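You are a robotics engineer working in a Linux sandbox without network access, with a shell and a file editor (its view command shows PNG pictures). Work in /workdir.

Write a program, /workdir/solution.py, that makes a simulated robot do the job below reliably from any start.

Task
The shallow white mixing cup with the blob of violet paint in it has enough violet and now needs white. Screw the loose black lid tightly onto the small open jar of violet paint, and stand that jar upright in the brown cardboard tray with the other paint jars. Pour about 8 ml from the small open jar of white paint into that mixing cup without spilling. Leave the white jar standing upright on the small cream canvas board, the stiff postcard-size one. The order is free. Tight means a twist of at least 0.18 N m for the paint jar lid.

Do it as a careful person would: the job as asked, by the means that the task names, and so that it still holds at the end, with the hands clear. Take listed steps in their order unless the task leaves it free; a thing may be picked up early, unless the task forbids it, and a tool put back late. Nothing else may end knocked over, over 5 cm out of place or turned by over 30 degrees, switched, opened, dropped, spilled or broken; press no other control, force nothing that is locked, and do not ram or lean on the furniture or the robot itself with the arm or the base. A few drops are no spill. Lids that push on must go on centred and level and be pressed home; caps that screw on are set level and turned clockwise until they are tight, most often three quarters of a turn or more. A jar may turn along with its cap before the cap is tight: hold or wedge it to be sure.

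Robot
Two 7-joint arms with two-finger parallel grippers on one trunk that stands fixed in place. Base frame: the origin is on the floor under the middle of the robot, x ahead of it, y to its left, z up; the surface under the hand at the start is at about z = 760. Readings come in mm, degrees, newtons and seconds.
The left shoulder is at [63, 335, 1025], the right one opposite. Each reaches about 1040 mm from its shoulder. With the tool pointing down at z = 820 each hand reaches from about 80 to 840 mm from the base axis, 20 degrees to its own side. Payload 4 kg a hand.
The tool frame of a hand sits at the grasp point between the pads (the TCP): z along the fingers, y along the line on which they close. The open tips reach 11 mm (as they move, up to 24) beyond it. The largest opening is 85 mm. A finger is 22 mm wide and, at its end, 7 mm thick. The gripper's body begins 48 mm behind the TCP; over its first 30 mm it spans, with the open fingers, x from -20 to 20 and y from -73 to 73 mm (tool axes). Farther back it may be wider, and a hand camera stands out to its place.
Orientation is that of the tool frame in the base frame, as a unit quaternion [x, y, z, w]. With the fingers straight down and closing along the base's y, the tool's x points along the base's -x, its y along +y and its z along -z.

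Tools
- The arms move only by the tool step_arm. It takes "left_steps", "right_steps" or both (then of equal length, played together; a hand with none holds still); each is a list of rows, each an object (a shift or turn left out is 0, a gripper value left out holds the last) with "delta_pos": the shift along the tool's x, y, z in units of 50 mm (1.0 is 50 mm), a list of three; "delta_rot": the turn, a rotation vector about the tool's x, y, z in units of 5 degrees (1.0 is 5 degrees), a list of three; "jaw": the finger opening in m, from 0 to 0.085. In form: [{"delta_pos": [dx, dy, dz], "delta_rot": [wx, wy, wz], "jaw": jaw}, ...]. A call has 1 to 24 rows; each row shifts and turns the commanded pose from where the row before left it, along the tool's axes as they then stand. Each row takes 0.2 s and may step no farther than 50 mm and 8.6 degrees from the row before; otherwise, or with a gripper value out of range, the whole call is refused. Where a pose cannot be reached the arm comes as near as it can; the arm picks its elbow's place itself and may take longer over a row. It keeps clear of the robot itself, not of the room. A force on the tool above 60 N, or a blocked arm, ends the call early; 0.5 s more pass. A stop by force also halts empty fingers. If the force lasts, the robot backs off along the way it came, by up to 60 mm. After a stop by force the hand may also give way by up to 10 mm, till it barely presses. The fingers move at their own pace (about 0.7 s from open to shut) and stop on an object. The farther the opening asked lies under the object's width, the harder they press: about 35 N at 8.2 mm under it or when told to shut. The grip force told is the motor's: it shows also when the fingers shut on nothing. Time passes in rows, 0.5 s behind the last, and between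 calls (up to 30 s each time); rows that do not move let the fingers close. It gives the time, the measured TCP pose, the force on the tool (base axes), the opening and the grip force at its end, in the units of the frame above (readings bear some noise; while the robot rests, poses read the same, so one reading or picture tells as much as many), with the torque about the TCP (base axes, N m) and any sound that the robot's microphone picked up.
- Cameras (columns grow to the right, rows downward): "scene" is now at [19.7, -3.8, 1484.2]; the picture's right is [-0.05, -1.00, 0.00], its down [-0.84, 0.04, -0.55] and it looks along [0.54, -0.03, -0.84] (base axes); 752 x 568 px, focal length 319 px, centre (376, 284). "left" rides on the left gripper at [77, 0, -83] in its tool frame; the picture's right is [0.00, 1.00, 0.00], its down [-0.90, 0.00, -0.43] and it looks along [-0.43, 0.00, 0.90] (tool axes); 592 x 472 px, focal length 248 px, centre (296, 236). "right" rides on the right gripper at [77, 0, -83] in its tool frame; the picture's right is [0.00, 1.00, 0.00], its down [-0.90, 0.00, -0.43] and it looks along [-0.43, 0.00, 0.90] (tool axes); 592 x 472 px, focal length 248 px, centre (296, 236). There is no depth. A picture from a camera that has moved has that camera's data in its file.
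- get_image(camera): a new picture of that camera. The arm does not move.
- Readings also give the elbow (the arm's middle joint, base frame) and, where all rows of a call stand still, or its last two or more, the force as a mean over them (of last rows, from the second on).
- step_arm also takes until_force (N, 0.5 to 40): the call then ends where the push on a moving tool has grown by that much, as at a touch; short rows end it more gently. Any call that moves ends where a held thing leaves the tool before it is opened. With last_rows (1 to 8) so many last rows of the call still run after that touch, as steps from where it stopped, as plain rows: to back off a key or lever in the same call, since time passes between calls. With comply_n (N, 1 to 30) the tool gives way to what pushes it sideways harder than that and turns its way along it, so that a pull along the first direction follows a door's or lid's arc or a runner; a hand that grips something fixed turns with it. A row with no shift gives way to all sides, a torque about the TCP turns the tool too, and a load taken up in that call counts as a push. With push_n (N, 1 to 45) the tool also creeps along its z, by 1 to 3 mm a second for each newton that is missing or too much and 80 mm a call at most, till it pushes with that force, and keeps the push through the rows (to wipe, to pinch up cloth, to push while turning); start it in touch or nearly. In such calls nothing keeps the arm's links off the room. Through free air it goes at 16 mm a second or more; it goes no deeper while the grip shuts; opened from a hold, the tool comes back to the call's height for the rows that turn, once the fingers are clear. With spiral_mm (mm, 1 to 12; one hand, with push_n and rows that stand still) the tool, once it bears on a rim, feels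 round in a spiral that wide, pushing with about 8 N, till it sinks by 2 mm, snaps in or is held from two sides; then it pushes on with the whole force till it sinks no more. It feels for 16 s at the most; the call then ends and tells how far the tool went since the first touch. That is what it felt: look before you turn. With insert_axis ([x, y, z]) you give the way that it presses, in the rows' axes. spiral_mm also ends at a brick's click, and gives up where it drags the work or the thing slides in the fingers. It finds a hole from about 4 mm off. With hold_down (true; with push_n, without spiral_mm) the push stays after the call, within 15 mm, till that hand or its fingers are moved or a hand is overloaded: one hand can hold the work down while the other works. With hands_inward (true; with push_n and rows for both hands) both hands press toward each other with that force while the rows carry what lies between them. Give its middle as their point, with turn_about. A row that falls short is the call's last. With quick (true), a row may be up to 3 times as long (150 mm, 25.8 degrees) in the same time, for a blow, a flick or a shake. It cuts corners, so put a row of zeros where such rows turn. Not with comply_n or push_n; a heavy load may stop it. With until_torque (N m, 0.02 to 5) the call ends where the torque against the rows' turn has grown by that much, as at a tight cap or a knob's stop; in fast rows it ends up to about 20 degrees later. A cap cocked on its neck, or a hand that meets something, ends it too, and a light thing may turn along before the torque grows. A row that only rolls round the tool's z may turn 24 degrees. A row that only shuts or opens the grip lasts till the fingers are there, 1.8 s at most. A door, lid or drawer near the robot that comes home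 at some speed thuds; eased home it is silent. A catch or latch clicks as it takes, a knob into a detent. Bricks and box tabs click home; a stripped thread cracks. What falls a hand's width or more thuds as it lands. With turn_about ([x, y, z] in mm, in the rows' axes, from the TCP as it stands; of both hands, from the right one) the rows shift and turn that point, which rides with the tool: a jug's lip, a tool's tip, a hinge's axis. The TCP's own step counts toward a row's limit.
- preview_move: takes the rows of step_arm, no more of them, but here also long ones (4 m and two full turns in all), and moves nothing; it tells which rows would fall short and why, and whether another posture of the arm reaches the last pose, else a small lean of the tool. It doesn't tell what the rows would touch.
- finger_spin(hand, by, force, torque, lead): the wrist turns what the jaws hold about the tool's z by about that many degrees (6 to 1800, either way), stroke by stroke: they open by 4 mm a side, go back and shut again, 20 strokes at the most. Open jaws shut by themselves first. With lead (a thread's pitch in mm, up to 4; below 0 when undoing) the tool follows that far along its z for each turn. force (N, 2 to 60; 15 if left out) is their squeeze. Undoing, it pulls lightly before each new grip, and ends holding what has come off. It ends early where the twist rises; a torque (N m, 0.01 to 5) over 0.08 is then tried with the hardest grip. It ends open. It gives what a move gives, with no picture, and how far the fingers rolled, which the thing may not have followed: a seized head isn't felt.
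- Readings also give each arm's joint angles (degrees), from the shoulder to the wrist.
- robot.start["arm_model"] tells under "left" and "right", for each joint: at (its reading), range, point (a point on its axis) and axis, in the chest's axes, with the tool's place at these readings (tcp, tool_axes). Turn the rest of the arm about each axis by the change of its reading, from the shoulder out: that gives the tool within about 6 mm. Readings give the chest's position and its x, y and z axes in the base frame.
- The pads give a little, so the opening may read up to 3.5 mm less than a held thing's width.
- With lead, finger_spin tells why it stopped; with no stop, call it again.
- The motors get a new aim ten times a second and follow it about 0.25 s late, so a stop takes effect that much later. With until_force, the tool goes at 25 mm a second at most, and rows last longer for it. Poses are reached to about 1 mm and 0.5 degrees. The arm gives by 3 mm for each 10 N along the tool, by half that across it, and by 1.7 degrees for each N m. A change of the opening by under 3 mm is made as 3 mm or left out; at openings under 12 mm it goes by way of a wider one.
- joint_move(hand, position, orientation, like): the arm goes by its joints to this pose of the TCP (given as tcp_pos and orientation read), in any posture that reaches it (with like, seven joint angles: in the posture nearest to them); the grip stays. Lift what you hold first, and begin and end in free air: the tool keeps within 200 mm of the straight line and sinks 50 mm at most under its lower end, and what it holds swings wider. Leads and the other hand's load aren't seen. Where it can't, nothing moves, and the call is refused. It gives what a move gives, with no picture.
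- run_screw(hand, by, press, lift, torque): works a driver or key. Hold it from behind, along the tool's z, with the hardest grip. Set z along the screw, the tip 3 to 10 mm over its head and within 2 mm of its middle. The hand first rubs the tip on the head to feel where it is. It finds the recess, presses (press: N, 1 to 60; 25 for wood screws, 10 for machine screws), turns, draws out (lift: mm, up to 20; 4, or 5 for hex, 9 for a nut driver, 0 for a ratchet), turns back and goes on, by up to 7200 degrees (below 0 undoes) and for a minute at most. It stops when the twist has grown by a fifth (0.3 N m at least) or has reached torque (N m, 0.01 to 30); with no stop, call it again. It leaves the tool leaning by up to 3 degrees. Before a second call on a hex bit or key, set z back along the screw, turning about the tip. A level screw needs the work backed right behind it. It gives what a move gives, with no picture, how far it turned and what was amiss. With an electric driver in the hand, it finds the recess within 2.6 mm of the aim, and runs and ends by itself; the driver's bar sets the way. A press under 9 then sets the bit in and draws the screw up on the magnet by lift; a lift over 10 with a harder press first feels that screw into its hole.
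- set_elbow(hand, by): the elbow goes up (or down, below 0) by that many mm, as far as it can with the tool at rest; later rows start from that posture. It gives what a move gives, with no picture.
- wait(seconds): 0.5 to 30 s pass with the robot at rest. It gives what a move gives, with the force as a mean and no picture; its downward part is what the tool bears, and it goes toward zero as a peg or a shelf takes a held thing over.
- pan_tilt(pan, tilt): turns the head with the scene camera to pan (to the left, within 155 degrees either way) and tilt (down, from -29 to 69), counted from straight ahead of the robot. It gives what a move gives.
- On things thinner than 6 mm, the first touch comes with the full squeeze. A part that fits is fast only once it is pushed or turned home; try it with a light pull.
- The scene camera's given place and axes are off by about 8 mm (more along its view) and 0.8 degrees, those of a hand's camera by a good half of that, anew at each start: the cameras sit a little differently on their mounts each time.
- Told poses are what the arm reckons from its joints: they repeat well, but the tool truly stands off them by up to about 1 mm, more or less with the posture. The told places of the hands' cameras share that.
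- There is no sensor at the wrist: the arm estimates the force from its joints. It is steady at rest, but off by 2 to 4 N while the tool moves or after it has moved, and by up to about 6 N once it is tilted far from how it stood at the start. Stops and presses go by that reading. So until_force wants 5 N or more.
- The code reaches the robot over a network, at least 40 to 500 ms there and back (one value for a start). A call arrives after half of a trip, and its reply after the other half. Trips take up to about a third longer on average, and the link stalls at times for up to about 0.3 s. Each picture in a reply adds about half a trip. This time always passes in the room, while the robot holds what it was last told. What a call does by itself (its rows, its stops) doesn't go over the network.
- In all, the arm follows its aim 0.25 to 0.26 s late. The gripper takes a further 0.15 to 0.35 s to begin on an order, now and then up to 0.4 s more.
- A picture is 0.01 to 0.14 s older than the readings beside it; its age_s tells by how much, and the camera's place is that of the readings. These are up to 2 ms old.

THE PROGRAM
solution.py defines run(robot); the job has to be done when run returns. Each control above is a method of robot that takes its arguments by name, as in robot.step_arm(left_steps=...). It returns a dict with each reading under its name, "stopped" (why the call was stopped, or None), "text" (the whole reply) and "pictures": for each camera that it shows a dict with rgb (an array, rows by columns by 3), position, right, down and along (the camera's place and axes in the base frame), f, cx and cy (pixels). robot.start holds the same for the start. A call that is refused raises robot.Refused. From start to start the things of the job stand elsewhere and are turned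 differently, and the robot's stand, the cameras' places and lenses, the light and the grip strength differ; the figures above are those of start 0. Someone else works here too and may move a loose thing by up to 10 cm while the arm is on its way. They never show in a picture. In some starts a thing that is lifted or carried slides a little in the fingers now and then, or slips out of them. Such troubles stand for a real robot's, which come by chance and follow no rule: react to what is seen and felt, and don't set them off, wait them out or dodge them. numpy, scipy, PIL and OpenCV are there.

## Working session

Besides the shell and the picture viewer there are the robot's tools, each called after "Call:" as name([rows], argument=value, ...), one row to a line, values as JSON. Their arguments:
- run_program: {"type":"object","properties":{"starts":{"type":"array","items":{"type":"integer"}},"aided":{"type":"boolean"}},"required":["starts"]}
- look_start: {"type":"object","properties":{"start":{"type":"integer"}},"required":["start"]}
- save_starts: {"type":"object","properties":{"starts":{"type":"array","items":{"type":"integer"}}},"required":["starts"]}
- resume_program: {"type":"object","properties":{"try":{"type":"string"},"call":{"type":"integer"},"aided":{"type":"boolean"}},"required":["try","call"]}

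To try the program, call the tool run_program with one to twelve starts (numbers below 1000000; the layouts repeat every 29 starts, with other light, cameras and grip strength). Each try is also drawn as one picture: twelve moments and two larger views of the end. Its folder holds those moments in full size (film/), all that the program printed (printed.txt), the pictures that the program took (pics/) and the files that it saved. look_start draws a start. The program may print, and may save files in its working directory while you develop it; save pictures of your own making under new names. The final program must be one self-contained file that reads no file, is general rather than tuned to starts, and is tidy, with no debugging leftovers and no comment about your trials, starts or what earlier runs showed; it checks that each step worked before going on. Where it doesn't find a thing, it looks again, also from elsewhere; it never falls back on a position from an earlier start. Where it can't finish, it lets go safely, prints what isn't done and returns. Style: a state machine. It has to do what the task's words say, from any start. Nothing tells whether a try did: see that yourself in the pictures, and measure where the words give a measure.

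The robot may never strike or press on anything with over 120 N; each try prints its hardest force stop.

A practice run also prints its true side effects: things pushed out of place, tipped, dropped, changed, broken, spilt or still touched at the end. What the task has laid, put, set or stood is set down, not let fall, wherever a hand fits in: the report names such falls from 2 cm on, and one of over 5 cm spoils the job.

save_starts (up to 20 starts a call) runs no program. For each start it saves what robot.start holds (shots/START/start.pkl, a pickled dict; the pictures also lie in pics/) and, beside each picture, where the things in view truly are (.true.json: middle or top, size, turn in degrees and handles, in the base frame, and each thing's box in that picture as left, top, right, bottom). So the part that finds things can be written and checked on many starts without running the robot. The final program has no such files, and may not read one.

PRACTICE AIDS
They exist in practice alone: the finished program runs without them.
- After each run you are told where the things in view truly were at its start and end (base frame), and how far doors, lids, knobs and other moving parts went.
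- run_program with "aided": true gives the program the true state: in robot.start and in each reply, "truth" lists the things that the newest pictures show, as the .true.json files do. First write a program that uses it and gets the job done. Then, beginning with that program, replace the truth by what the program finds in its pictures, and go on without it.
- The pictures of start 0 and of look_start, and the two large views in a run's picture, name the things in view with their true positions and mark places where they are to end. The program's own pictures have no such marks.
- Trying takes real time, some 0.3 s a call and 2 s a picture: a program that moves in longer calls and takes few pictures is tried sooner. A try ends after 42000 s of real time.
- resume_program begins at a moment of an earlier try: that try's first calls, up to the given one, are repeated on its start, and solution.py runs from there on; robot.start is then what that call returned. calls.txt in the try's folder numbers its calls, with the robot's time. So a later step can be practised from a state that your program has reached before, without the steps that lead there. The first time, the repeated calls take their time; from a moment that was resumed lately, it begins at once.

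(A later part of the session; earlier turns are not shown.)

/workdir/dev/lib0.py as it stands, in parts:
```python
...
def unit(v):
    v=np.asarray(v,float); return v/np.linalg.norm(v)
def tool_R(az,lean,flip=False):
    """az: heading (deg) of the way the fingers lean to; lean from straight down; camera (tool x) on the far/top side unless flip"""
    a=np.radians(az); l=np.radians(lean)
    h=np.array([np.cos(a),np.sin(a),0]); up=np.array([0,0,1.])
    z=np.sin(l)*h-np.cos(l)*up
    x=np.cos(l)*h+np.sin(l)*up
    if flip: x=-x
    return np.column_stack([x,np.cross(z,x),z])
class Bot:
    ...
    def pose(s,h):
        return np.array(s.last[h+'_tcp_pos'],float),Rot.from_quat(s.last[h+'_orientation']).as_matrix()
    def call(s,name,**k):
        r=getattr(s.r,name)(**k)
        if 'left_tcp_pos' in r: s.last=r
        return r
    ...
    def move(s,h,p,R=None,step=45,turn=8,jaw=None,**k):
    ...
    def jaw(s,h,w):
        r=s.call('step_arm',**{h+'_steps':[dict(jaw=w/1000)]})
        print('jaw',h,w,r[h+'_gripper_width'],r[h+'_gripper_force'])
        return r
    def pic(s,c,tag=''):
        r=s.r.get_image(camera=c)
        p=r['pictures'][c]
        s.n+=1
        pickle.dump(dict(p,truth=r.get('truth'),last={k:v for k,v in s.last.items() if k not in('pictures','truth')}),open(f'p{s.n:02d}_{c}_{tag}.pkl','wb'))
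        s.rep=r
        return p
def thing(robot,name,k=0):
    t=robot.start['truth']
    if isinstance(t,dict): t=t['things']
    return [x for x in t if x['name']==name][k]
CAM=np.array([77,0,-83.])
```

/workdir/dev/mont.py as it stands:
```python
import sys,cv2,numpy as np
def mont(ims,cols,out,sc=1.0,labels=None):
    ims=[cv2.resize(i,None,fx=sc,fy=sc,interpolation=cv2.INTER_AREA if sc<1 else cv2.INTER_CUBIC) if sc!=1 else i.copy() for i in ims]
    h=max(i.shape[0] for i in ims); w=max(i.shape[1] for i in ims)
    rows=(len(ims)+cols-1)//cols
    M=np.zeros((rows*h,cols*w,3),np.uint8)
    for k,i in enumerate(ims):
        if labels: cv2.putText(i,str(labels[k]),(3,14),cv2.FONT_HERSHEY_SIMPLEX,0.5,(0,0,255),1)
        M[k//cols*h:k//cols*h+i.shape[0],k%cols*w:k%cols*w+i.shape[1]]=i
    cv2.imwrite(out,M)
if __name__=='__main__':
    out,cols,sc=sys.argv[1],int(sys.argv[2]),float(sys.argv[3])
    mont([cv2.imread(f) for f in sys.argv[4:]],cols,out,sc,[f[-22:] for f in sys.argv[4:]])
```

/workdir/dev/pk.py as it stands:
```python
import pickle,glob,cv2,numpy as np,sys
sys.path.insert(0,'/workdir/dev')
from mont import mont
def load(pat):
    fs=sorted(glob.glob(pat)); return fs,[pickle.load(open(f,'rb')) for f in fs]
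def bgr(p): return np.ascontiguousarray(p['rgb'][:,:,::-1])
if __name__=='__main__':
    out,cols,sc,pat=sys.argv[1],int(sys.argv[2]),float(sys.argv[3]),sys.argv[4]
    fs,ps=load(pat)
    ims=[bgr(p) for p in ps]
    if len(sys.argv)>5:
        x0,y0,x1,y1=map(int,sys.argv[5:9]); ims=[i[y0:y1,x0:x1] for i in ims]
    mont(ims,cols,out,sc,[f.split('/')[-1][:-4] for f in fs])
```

View /workdir/dev/a.png

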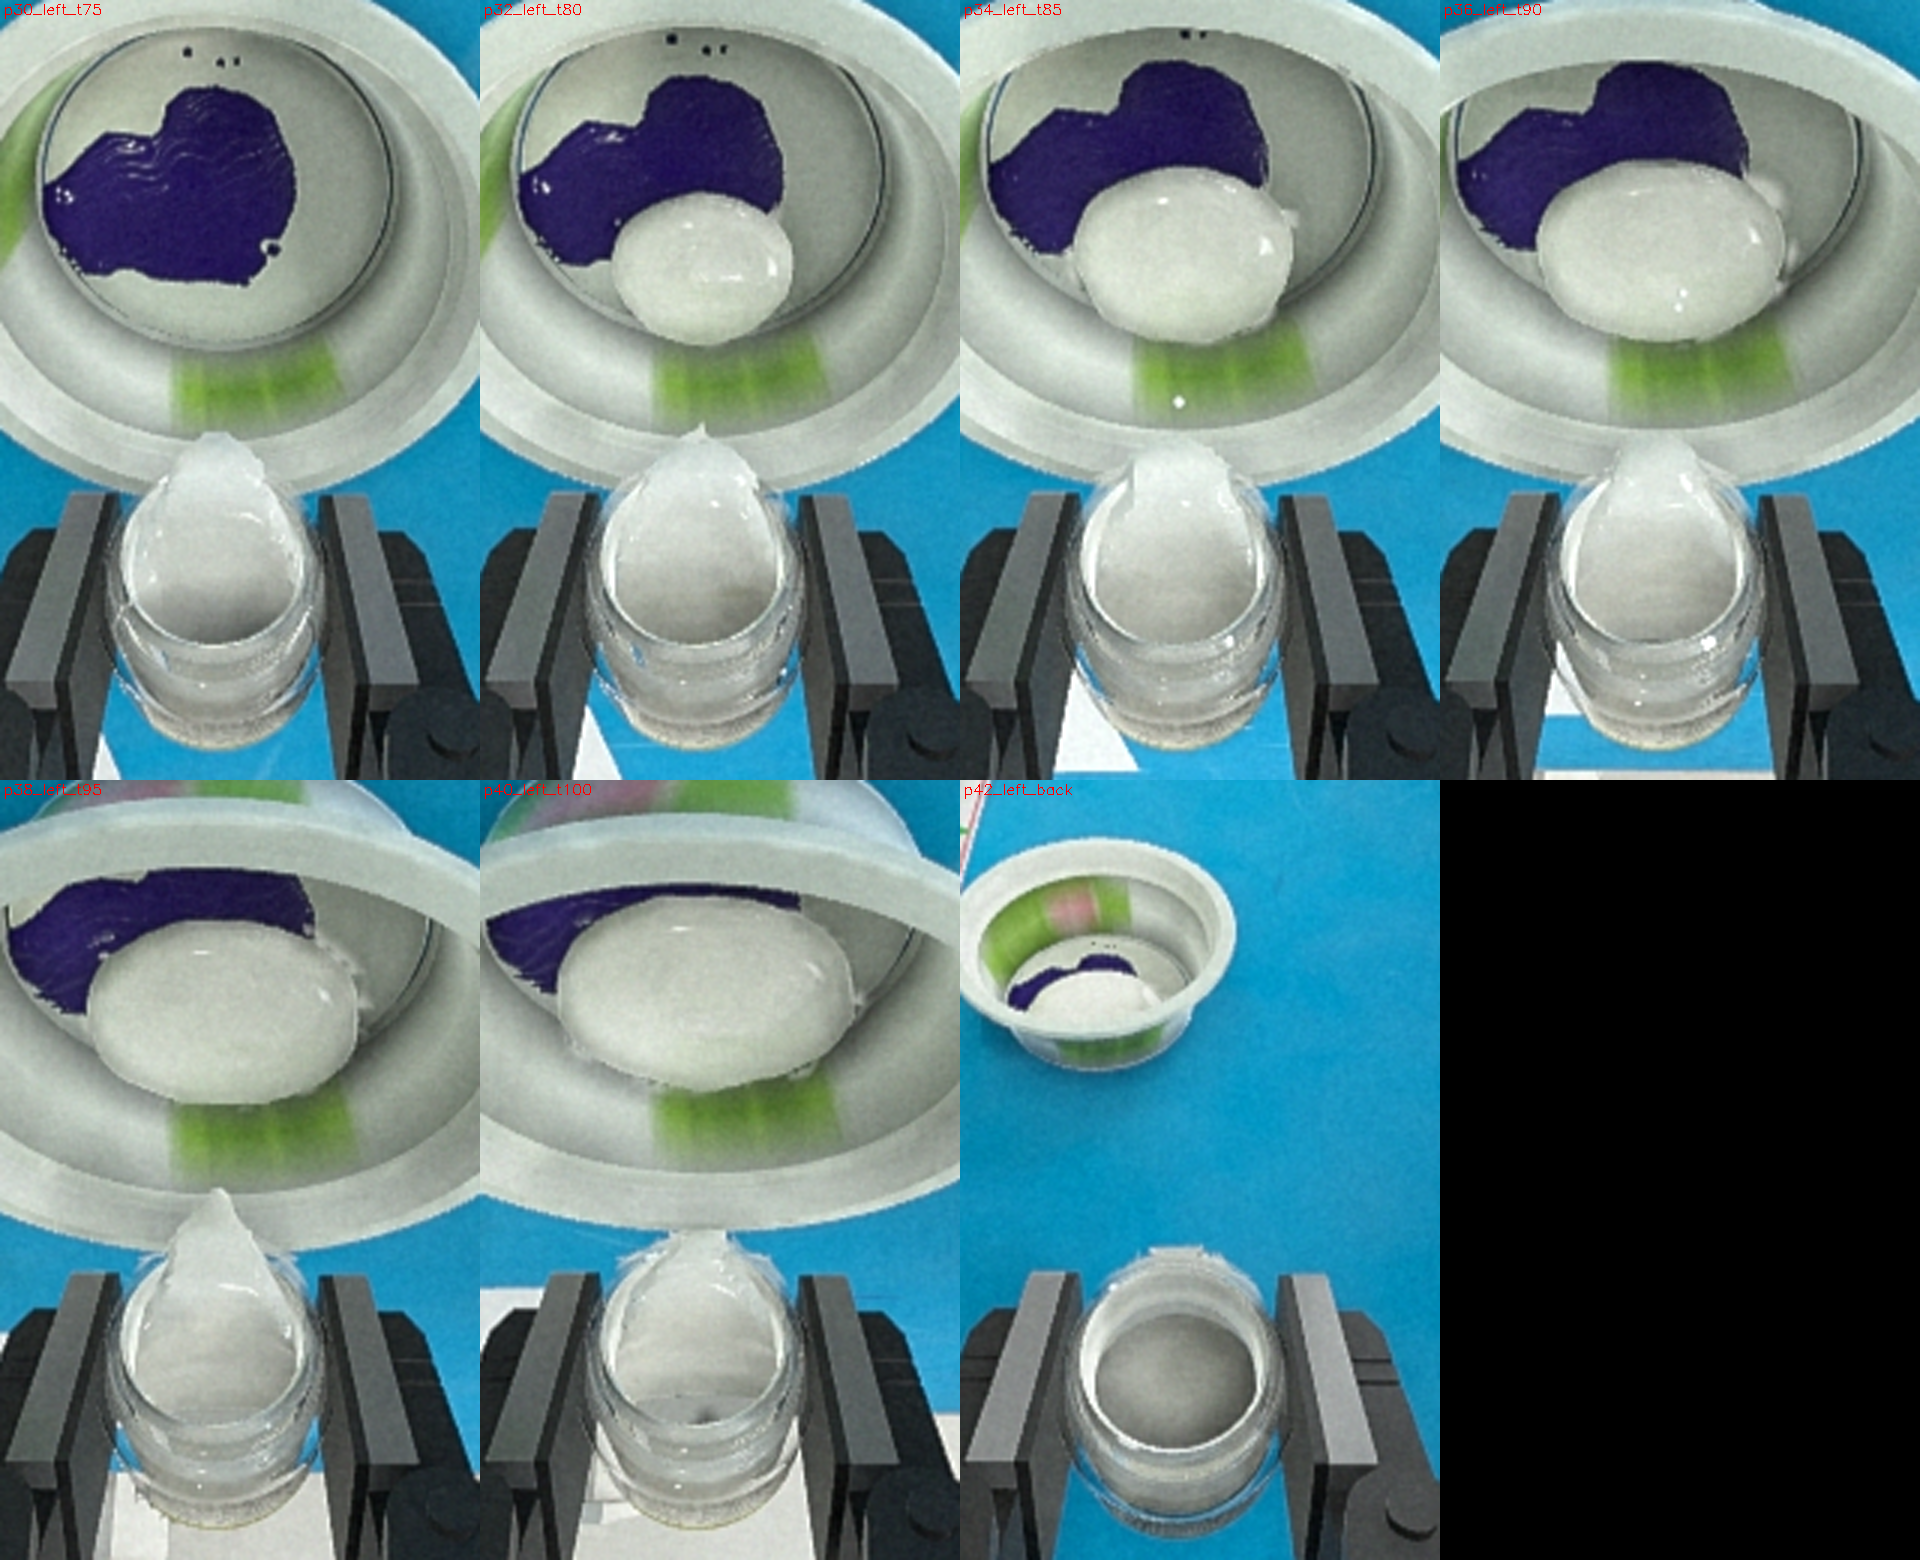

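View /workdir/dev/b.png

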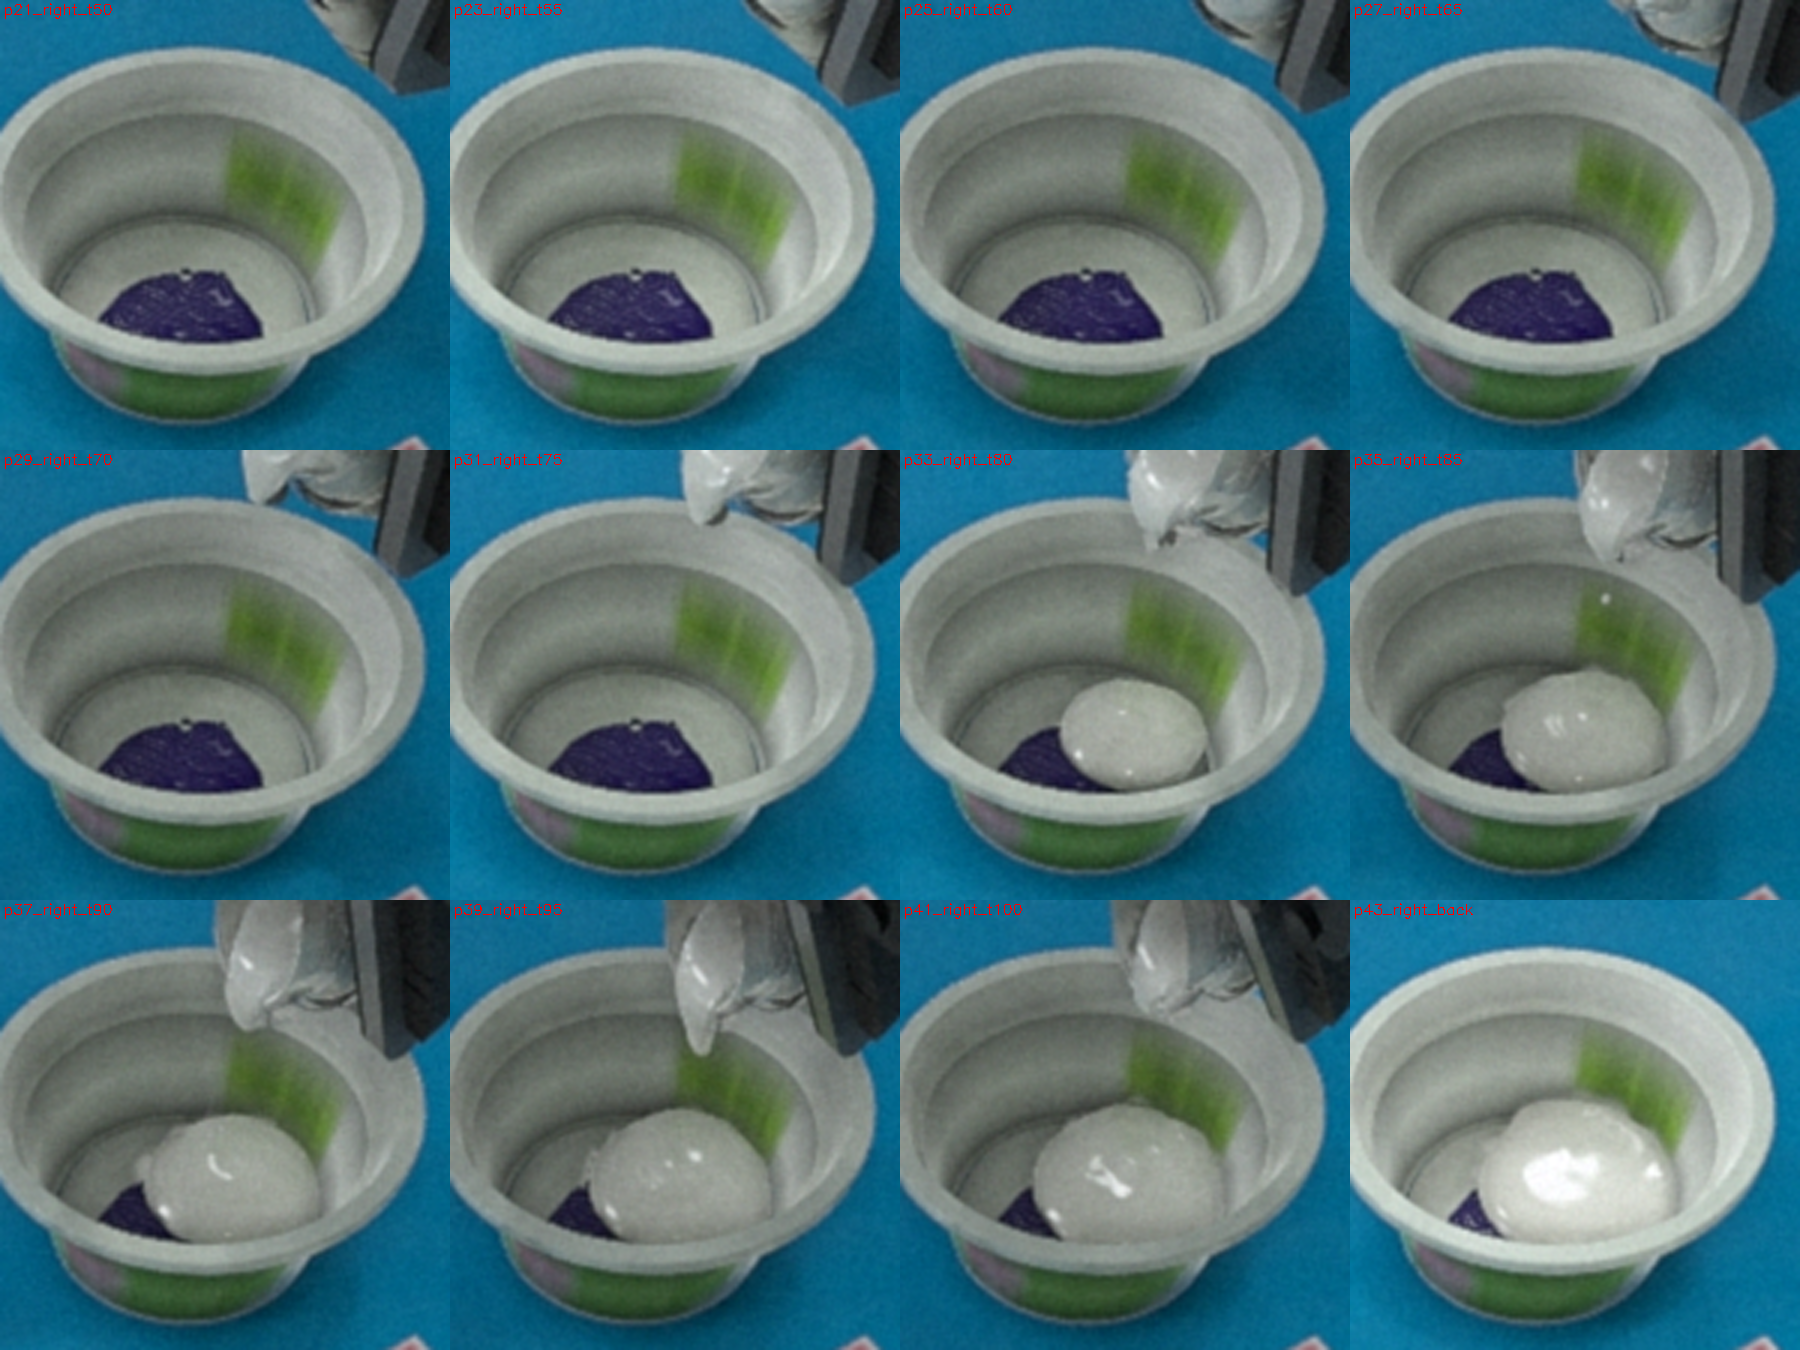

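```bash
cd /workdir; cat > dev/e3.py <<'E'
def look_R(cam,target,roll=0):
    """tool orientation whose camera looks from cam to target"""
    a=unit(np.array(target,float)-cam); right=unit(np.cross(a,[0,0,1])); down=np.cross(a,right)
    r=np.radians(roll); right,down=right*np.cos(r)+down*np.sin(r),down*np.cos(r)-right*np.sin(r)
    T=np.column_stack([[0,1,0],[-.903,0,-.43],[-.43,0,.903]])
    return Rot.from_matrix(np.column_stack([right,down,a])@T.T).as_matrix()
def run(robot):
    b=Bot(robot)
    w=np.array(thing(robot,'white paint jar')['centre']); w[2]=760
    c=np.array([400,100,760.])
    az=-90; L=65
    R=tool_R(az,L)
    g=w+[0,0,17]-R[:,2]*12
    b.move('right',[430,-350,1000])
    b.move('left',g+[0,0,100]-R[:,2]*50,R)
    b.move('left',g-R[:,2]*50,R); b.pic('left','pre')
    b.move('left',g,R,step=15,jaw=50)
    b.jaw('left',0); b.pic('left','grip')
    p,Q=b.pose('left')
    b.move('left',g+[0,0,50],R,step=15)
    h=np.array([np.cos(np.radians(az)),np.sin(np.radians(az)),0])
    lip_t=Q.T@(w+[0,0,38]+h*12-p)
    def go(th,turn):
        Rt=tool_R(az,L-th)
        lip=c+[0,0,46+38*max(0,np.cos(np.radians(th)))]
        b.move('left',lip-Rt@lip_t,Rt,step=15,turn=turn)
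    go(0,4); go(30,6); go(60,6)
    for th in [70,75,80,85,90,95,100,105,110]:
        go(th,3)
        b.call('wait',seconds=0.5)
        b.pic('left',f't{th}')
    go(70,8); go(40,8);b.pic('left','back40'); go(0,8)
    b.move('left',g+[0,0,50],R,step=25); b.pic('left','back')
    b.move('left',g,R,step=15); b.jaw('left',60)
    b.move('left',g+[0,50,150],R)
    Rd=tool_R(0,0,True)
    b.move('right',c+[77,-100,150],Rd)
    b.move('right',c+[77,0,40],Rd); b.pic('right','top')
    cam=c+[0,-150,100]; R2=look_R(cam,c+[0,0,70]); 
    b.move('right',cam-R2@CAM+[0,-30,80],R2); b.pic('right','obl')
    cam=c+[50,-170,45]; R2=look_R(cam,c+[50,0,0],90)
    print(R2,cam-R2@CAM)
    b.move('right',cam-R2@CAM+[0,0,80],R2)
    b.move('right',cam-R2@CAM,R2,step=15); b.pic('right','side')
E
cat dev/lib0.py dev/e3.py > solution.py
```

```text
(no output)
```

Call:
run_program(starts=[8,37,66], aided=true)

```text
start 8: the program ran to its end; ended at 73 s after 55 calls; force stops 0; side effects: spilled 9 ml or g; something was spilt; picture: runs/005_start8/film.png
truly, at the start (base frame, mm): violet paint jar middle [612.0, -227.0, 779.0], turned -90.0 degrees; paint tray top [713.0, -79.0, 761.0], turned 90.0 degrees; white paint jar middle [409.0, 173.0, 779.0], turned -42.0 degrees; mixing cup middle [435.0, 28.0, 775.0], turned -96.0 degrees; postcard-size canvas board middle [356.0, -327.0, 762.0], turned -102.0 degrees; bottle cap middle [520.0, 150.0, 766.0], turned -90.0 degrees; paint jar lid middle [600.0, 140.0, 765.0], turned -90.0 degrees; grass painting middle [561.0, -50.0, 760.0], its own corners [[487.0, 53.0, 760.0], [490.0, -158.0, 760.0], [638.0, -154.0, 760.0], [637.0, 55.0, 760.0]], 100% lying open; blank drawing sheet middle [545.0, 335.0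, 760.0], its own corners [[464.0, 435.0, 760.0], [479.0, 225.0, 760.0], [626.0, 235.0, 760.0], [611.0, 445.0, 760.0]], 100% lying open; spare mixing cup middle [560.0, -355.0, 775.0], turned -50.0 degrees; paint jar lid middle [686.0, -154.0, 796.0], turned 102.0 degrees; paint jar lid middle [740.0, -4.0, 796.0], turned 85.0 degrees; paint jar lid middle [686.0, -104.0, 796.0], turned 68.0 degrees; black paint jar middle [686.0, -154.0, 781.0], turned 102.0 degrees; blue paint jar middle [740.0, -4.0, 781.0], turned 85.0 degrees; paint jar lid middle [740.0, -54.0, 796.0], turned 110.0 degrees
truly, at the end (base frame, mm): violet paint jar middle [612.0, -227.0, 779.0], turned -90.0 degrees; paint tray top [713.0, -79.0, 761.0], turned 90.0 degrees; white paint jar middle [407.0, 173.0, 779.0], turned -45.0 degrees; mixing cup middle [423.0, 18.0, 775.0], turned -92.0 degrees; postcard-size canvas board middle [356.0, -327.0, 762.0], turned -102.0 degrees; bottle cap middle [520.0, 150.0, 766.0], turned -90.0 degrees; grass painting middle [561.0, -50.0, 760.0], its own corners [[487.0, 53.0, 760.0], [490.0, -158.0, 760.0], [638.0, -154.0, 760.0], [637.0, 55.0, 760.0]], 100% lying open; blank drawing sheet middle [545.0, 335.0, 760.0], its own corners [[464.0, 435.0, 760.0], [479.0, 225.0, 760.0], [626.0, 235.0, 760.0], [611.0, 445.0, 760.0]], 100% lying open; paint jar lid middle [600.0, 140.0, 765.0], turned -90.0 degrees; paint jar lid middle [686.0, -104.0, 796.0], turned 68.0 degrees; pink paint jar middle [686.0, -104.0, 781.0], turned 68.0 degrees; paint jar lid middle [686.0, -154.0, 796.0], turned 102.0 degrees; paint tray middle [713.0, -79.0, 769.0], turned 90.0 degrees; paint jar lid middle [740.0, -4.0, 796.0], turned 85.0 degrees; black paint jar middle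 [686.0, -154.0, 781.0], turned 102.0 degrees; blue paint jar middle [740.0, -4.0, 781.0], turned 85.0 degrees
 35.3 []
move left [400.5 111.9 831.6] err [ 0.3 -0.1 -0.3] 0.2 F [-1.5, -0.1, -3.1] J [63.1, 48.3, 23.6, 90.3, 7.9, 69.3, 42.6] t 38.2 []
move left [400.5 109.6 832.5] err [ 0.4 -0.3 -0.3] 0.2 F [1.1, 0.4, -2.8] J [64.5, 51.5, 24.2, 86.7, 9.0, 73.9, 41.1] t 41.1 []
move left [400.5 107.3 833.2] err [ 0.2 -0.3  0.3] 0.5 F [-0.1, 0.6, -1.9] J [66.9, 55.2, 26.1, 83.1, 9.6, 78.6, 40.6] t 44.0 []
move left [400.5 123.1 835.2] err [ 0.4  0.1 -0.4] 0.3 F [-0.2, 0.7, -1.7] J [44.4, 31.0, 14.1, 110.2, -4.3, 42.5, 61.3] t 47.8 []
move left [400.5 128.1 837.6] err [-0.1  0.2  0.2] 0.1 F [1.1, 1.2, -1.9] J [-2.9, 30.0, -19.4, 123.0, -34.4, 26.6, 107.2] t 49.4 []
move left [400.5 123.1 827.9] err [-0.1  0.3  0.6] 0.3 F [2.8, 0.9, -1.5] J [-45.0, 68.1, -46.8, 123.7, -47.1, 26.6, 152.1] t 51.9 []
move left [409.  183.9 832.1] err [-0.2 -0.1 -0.4] 0.3 F [0.6, 0.5, -1.7] J [-49.2, 63.9, -40.4, 118.9, -39.3, 39.2, 147.4] t 53.3 []
move left [409.  183.9 782.1] err [-0.4 -1.3  1.4] 0.3 F [2.4, 2.0, 3.3] J [-48.1, 71.0, -38.0, 117.0, -38.3, 35.9, 151.9] t 55.3 []
jaw left 60 60.3 0.1
move left [409.  233.9 932.1] err [ 0.2  2.2 -2.1] 0.3 F [2.6, 3.1, -1.2] J [-55.8, 48.5, -41.0, 115.2, -36.5, 57.6, 137.8] t 59.1 []
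move right [477.   0. 910.] err [ 0.2 -1.4  0.1] 0.1 F [0.5, -1.3, -2.2] J [13.4, 45.2, -46.9, 79.3, 33.5, 69.8, 116.9] t 62.4 []
move right [477. 100. 800.] err [ 0.2  0.5 -0.8] 0.3 F [0.2, -2.5, -0.4] J [27.6, 59.8, -40.7, 68.7, 38.6, 64.9, 110.3] t 64.0 []
STOPPED stopped in row 17 (right hand): the arm was blocked (upper arm on something outside); the commanded pose is now the measured one
move right [400.   19.3 885.6] err [-1.   2.6  0.7] 5.0 F [-1.5, -2.3, -3.8] J [-41.4, 117.4, -73.7, 113.2, -9.7, 21.0, 133.5] t 69.6 []
[[ 9.02860519e-01 -5.55111512e-17  4.29933580e-01]
 [-4.15619040e-01 -2.55892560e-01  8.72799984e-01]
 [ 1.10016805e-01 -9.66705228e-01 -2.31035290e-01]] [416.16422722  34.4450647  777.35277699]
STOPPED stopped in row 3 (right hand): the arm was blocked (upper arm on something outside); the commanded pose is now the measured one
move right [416.2  34.4 857.4] err [-15.2  -9.9  26.5] 83.1 F [-1.0, -3.0, -2.0] J [-42.6, 118.9, -73.5, 117.4, -13.8, 12.8, 129.0] t 71.3 []
STOPPED stopped in row 2 (right hand): the arm was blocked (upper arm on something outside); the commanded pose is now the measured one
move right [416.2  34.4 777.4] err [-15.9  -8.5 101.7] 80.5 F [-1.9, -2.3, -2.7] J [-42.7, 118.9, -73.3, 118.7, -14.8, 9.9, 127.8] t 72.5 []

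start 37: the program ran to its end; ended at 64 s after 55 calls; force stops 0; side effects: spilled 10 ml or g; something was spilt; picture: runs/005_start37/film.png
truly, at the start (base frame, mm): violet paint jar middle [612.0, -227.0, 779.0], turned -90.0 degrees; paint tray top [713.0, -79.0, 761.0], turned 90.0 degrees; white paint jar middle [409.0, 173.0, 779.0], turned -42.0 degrees; mixing cup middle [435.0, 28.0, 775.0], turned -97.0 degrees; postcard-size canvas board middle [356.0, -327.0, 762.0], turned -102.0 degrees; spare mixing cup middle [560.0, -355.0, 775.0], turned -50.0 degrees; bottle cap middle [520.0, 150.0, 766.0], turned -90.0 degrees; round paintbrush middle [572.0, -450.0, 771.0], turned 0.0 degrees; paint jar lid middle [600.0, 140.0, 765.0], turned -90.0 degrees; fine liner brush middle [570.0, -490.0, 770.0], turned 0.0 degrees; paint jar lid middle [686.0, -154.0, 796.0], turned 102.0 degrees; water jar middle [720.0, -305.0, 804.0], turned -90.0 degrees; brush rest middle [625.0, -470.0, 770.0], turned -90.0 degrees; black paint jar middle [686.0, -154.0, 781.0], turned 102.0 degrees; grass painting middle [561.0, -51.0, 760.0], its own corners [[487.0, 53.0, 760.0], [490.0, -158.0, 760.0], [638.0, -155.0, 760.0], [637.0, 55.0, 760.0]], 100% lying open; paint jar lid middle [686.0, -104.0, 796.0], turned 68.0 degrees
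truly, at the end (base frame, mm): violet paint jar middle [612.0, -227.0, 779.0], turned -90.0 degrees; paint tray top [713.0, -79.0, 761.0], turned 90.0 degrees; white paint jar middle [409.0, 172.0, 779.0], turned -42.0 degrees; mixing cup middle [431.0, 25.0, 775.0], turned -97.0 degrees; postcard-size canvas board middle [356.0, -327.0, 762.0], turned -102.0 degrees; bottle cap middle [520.0, 150.0, 766.0], turned -90.0 degrees; grass painting middle [561.0, -51.0, 760.0], its own corners [[487.0, 53.0, 760.0], [490.0, -158.0, 760.0], [638.0, -155.0, 760.0], [637.0, 55.0, 760.0]], 100% lying open; blank drawing sheet middle [545.0, 335.0, 760.0], its own corners [[464.0, 434.0, 760.0], [479.0, 225.0, 760.0], [626.0, 235.0, 760.0], [612.0, 445.0, 760.0]], 100% lying open; paint jar lid middle [600.0, 140.0, 765.0], turned -90.0 degrees; paint jar lid middle [686.0, -104.0, 796.0], turned 68.0 degrees; pink paint jar middle [686.0, -104.0, 781.0], turned 68.0 degrees; paint jar lid middle [686.0, -154.0, 796.0], turned 102.0 degrees; paint jar lid middle [740.0, -4.0, 796.0], turned 85.0 degrees; paint tray middle [713.0, -79.0, 769.0], turned 90.0 degrees; black paint jar middle [686.0, -154.0, 781.0], turned 102.0 degrees; blue paint jar middle [740.0, -4.0, 781.0], turned 85.0 degrees
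, 44.3] t 29.2 []
move left [399.8 111.5 832. ] err [ 0.2 -0.4 -0.2] 0.1 F [-0.8, 0.5, -0.9] J [63.6, 48.2, 24.1, 90.5, 7.5, 69.0, 42.8] t 31.6 []
move left [399.8 109.2 832.9] err [-0.  -0.2 -0. ] 0.2 F [-1.0, -0.4, -0.6] J [65.2, 51.5, 24.8, 86.9, 8.8, 73.9, 41.2] t 33.9 []
move left [399.8 106.8 833.6] err [ 0.6  0.1 -0.2] 0.2 F [-1.4, -1.2, -1.2] J [66.1, 55.2, 25.2, 82.6, 9.9, 79.2, 40.4] t 36.2 []
move left [399.8 123.  835.8] err [-0.6 -0.4  0.2] 0.1 F [-0.4, -0.2, 0.0] J [44.9, 30.7, 14.7, 110.7, -4.9, 42.2, 61.8] t 39.6 []
move left [399.8 128.3 838.1] err [0.5 0.1 0.3] 0.4 F [-0.7, -0.9, -0.1] J [-2.5, 29.7, -19.0, 123.3, -35.1, 26.2, 107.5] t 41.1 []
move left [399.8 123.6 828.1] err [0.1 0.4 0.1] 0.1 F [1.2, -0.3, -0.4] J [-44.5, 67.6, -45.8, 123.5, -47.9, 27.8, 152.7] t 43.5 []
move left [409.  183.9 832.1] err [-0.6  0.6 -0.4] 0.0 F [0.5, -0.9, 0.8] J [-48.9, 63.5, -39.8, 119.0, -40.1, 39.6, 148.4] t 44.8 []
move left [409.  183.9 782.1] err [-0.2 -1.5  0.2] 0.2 F [1.2, -0.3, 3.3] J [-47.8, 71.0, -37.5, 116.9, -39.3, 36.2, 152.9] t 46.5 []
jaw left 60 60.4 0.0
move left [409.  233.9 932.1] err [ 0.1  0.1 -0.1] 0.2 F [1.2, -0.5, 0.1] J [-55.1, 47.5, -40.2, 115.6, -37.6, 57.8, 138.5] t 49.5 []
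move right [477.   0. 910.] err [-0.7  0.  -0.5] 0.5 F [0.1, -1.1, -0.2] J [9.9, 49.8, -57.6, 78.4, 41.9, 74.7, 110.8] t 51.9 []
move right [477. 100. 800.] err [0.8 0.  1.8] 0.3 F [-0.9, -0.5, -1.3] J [23.9, 62.7, -50.4, 69.1, 47.5, 68.2, 105.4] t 54.1 []
STOPPED stopped in row 17 (right hand): the arm was blocked (upper arm on something outside); the commanded pose is now the measured one
move right [400.   19.3 885.6] err [ 4.1  3.5 -3.7] 8.7 F [0.4, -0.3, -2.5] J [-40.6, 117.2, -76.9, 111.0, 4.3, 23.1, 119.9] t 59.3 []
[[ 9.02860519e-01 -5.55111512e-17  4.29933580e-01]
 [-4.15619040e-01 -2.55892560e-01  8.72799984e-01]
 [ 1.10016805e-01 -9.66705228e-01 -2.31035290e-01]] [416.16422722  34.4450647  777.35277699]
STOPPED stopped in row 4 (right hand): the arm was blocked (upper arm on something outside); the commanded pose is now the measured one
move right [416.2  34.4 857.4] err [-10.7  -7.2  33.8] 80.4 F [-0.4, 0.4, -3.7] J [-41.7, 117.7, -76.3, 118.0, -2.0, 10.5, 111.9] t 61.7 []
STOPPED stopped in row 3 (right hand): the arm was blocked (upper arm on something outside); the commanded pose is now the measured one
move right [416.2  34.4 777.4] err [-10.1  -5.5 115.3] 73.2 F [0.8, -0.1, -3.6] J [-41.7, 117.7, -76.4, 121.5, -4.8, 3.7, 108.0] t 63.6 []

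start 66: the program ran to its end; ended at 61 s after 55 calls; force stops 0; side effects: spilled 10 ml or g; something was spilt; picture: runs/005_start66/film.png
truly, at the start (base frame, mm): violet paint jar middle [612.0, -227.0, 779.0], turned -90.0 degrees; paint tray top [713.0, -79.0, 761.0], turned 90.0 degrees; white paint jar middle [409.0, 173.0, 779.0], turned -42.0 degrees; mixing cup middle [435.0, 28.0, 775.0], turned -97.0 degrees; postcard-size canvas board middle [356.0, -327.0, 762.0], turned -102.0 degrees; paint jar lid middle [686.0, -154.0, 796.0], turned 102.0 degrees; spare mixing cup middle [560.0, -355.0, 775.0], turned -50.0 degrees; paint jar lid middle [686.0, -104.0, 796.0], turned 68.0 degrees; black paint jar middle [686.0, -154.0, 781.0], turned 102.0 degrees; grass painting middle [561.0, -51.0, 760.0], its own corners [[487.0, 53.0, 760.0], [490.0, -158.0, 760.0], [638.0, -155.0, 760.0], [637.0, 55.0, 760.0]], 100% lying open; pink paint jar middle [686.0, -104.0, 781.0], turned 68.0 degrees; bottle cap middle [520.0, 150.0, 766.0], turned -90.0 degrees; water jar middle [720.0, -305.0, 804.0], turned -90.0 degrees; paint jar lid middle [740.0, -154.0, 796.0], turned 98.0 degrees; paint jar lid middle [740.0, -104.0, 796.0], turned 76.0 degrees; green paint jar middle [740.0, -154.0, 781.0], turned 98.0 degrees
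truly, at the end (base frame, mm): violet paint jar middle [612.0, -227.0, 779.0], turned -90.0 degrees; paint tray top [713.0, -79.0, 761.0], turned 90.0 degrees; white paint jar middle [410.0, 172.0, 779.0], turned -42.0 degrees; mixing cup middle [422.0, 20.0, 775.0], turned -98.0 degrees; postcard-size canvas board middle [356.0, -327.0, 762.0], turned -102.0 degrees; bottle cap middle [520.0, 150.0, 766.0], turned -90.0 degrees; grass painting middle [561.0, -51.0, 760.0], its own corners [[487.0, 53.0, 760.0], [490.0, -158.0, 760.0], [638.0, -155.0, 760.0], [637.0, 55.0, 760.0]], 100% lying open; blank drawing sheet middle [545.0, 335.0, 760.0], its own corners [[464.0, 434.0, 760.0], [479.0, 225.0, 760.0], [626.0, 235.0, 760.0], [612.0, 445.0, 760.0]], 100% lying open; paint jar lid middle [600.0, 140.0, 765.0], turned -90.0 degrees; paint jar lid middle [686.0, -104.0, 796.0], turned 68.0 degrees; pink paint jar middle [686.0, -104.0, 781.0], turned 68.0 degrees; paint jar lid middle [686.0, -154.0, 796.0], turned 102.0 degrees; paint tray middle [713.0, -79.0, 769.0], turned 90.0 degrees; paint jar lid middle [740.0, -4.0, 796.0], turned 85.0 degrees; black paint jar middle [686.0, -154.0, 781.0], turned 102.0 degrees; blue paint jar middle [740.0, -4.0, 781.0], turned 85.0 degrees
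4.3, 44.1] t 28.9 []
move left [401.  111.3 831.4] err [ 0.2  0.2 -0.3] 0.1 F [0.6, -0.9, 1.2] J [63.1, 48.2, 23.4, 90.5, 8.2, 68.9, 42.3] t 31.2 []
move left [401.  109.1 832.3] err [ 0.4 -0.5  0. ] 0.3 F [0.2, -0.9, 0.5] J [64.4, 51.5, 23.9, 86.5, 9.1, 74.1, 41.0] t 33.6 []
move left [401.  106.7 833. ] err [-0.4  0.5 -0.4] 0.7 F [-0.8, -1.6, 1.8] J [66.5, 55.6, 25.8, 82.5, 9.7, 79.3, 40.9] t 35.9 []
move left [401.  122.5 835.3] err [ 0.2 -0.  -0. ] 0.3 F [0.6, -2.6, -1.3] J [44.2, 30.8, 13.9, 110.4, -4.2, 42.1, 61.4] t 39.0 []
move left [401.  127.7 838. ] err [-0.1 -0.3  0. ] 0.3 F [1.1, 0.3, -2.8] J [-3.0, 30.2, -19.7, 122.7, -33.8, 26.6, 106.4] t 40.5 []
move left [401.  123.  828.4] err [ 0.  -0.   0.4] 0.5 F [1.5, 5.5, -1.8] J [-45.5, 68.8, -47.5, 123.7, -46.1, 26.1, 151.4] t 42.5 []
move left [409.  183.9 832.1] err [-0.6  0.4 -0.8] 0.1 F [0.6, 3.6, -2.6] J [-49.3, 63.9, -40.3, 119.1, -39.5, 39.1, 147.8] t 43.9 []
move left [409.  183.9 782.1] err [ 0.2 -0.4  0.4] 0.1 F [0.8, 5.2, -1.7] J [-48.6, 71.5, -38.5, 116.9, -37.7, 35.5, 151.2] t 45.5 []
jaw left 60 59.6 0.0
move left [409.  233.9 932.1] err [ 0.8 -0.4  0.3] 0.4 F [0.4, 4.2, -3.8] J [-56.0, 48.0, -41.8, 115.6, -36.6, 56.9, 137.1] t 48.3 []
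move right [477.   0. 910.] err [ 0.6 -0.9  0.5] 0.0 F [0.8, -0.1, 1.9] J [14.0, 44.8, -45.7, 79.1, 32.5, 69.6, 117.4] t 51.5 []
move right [477. 100. 800.] err [-0.5  0.2 -0.2] 0.3 F [2.2, 1.6, 0.8] J [28.0, 59.5, -39.7, 68.8, 37.6, 64.5, 110.7] t 52.9 []
STOPPED stopped in row 17 (right hand): the arm was blocked (upper arm on something outside); the commanded pose is now the measured one
move right [400.   19.3 885.6] err [-0.6  2.  -0.3] 4.6 F [1.8, 1.0, 1.4] J [-41.5, 117.8, -73.6, 112.7, -9.5, 21.8, 133.4] t 58.2 []
[[ 9.02860519e-01 -5.55111512e-17  4.29933580e-01]
 [-4.15619040e-01 -2.55892560e-01  8.72799984e-01]
 [ 1.10016805e-01 -9.66705228e-01 -2.31035290e-01]] [416.16422722  34.4450647  777.35277699]
STOPPED stopped in row 3 (right hand): the arm was blocked (upper arm on something outside); the commanded pose is now the measured one
move right [416.2  34.4 857.4] err [-15.8 -10.6  26.1] 85.0 F [3.7, 1.6, 3.2] J [-42.5, 119.0, -73.4, 116.3, -12.6, 15.0, 129.4] t 59.5 []
STOPPED stopped in row 2 (right hand): the arm was blocked (upper arm on something outside); the commanded pose is now the measured one
move right [416.2  34.4 777.4] err [-14.8  -9.2 100.8] 82.3 F [4.0, 0.8, 2.5] J [-42.6, 118.9, -73.1, 117.3, -13.4, 12.4, 128.1] t 60.5 []
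```

```bash
cd /workdir; python3 dev/pk.py dev/a.png 11 0.9 'runs/005_start*/p*left*[0-9].pkl' 206 90 386 330; python3 dev/pk.py dev/b.png 3 1 'runs/005_start*/p*right_[to]*.pkl'; for s in 8 37 66; do ls -la --time-style=full-iso runs/005_start$s/*.pkl | awk '{print substr($7,1,8)}' | tr '\n' ' '; echo; done
```

```text
01:01:25 01:01:31 01:02:30 01:02:36 01:03:00 01:03:33 01:04:07 01:04:41 01:05:14 01:05:36 01:05:56 01:06:31 01:06:53 01:07:14 01:07:22 01:07:27 
01:01:22 01:01:27 01:02:29 01:02:52 01:03:16 01:03:42 01:04:08 01:04:35 01:05:04 01:05:25 01:05:51 01:06:33 01:06:54 01:07:22 01:07:31 01:07:38 
01:01:22 01:01:27 01:02:27 01:02:47 01:03:12 01:03:38 01:04:04 01:04:32 01:04:59 01:05:26 01:05:53 01:06:36 01:07:09 01:07:35 01:07:48 01:07:52 
```

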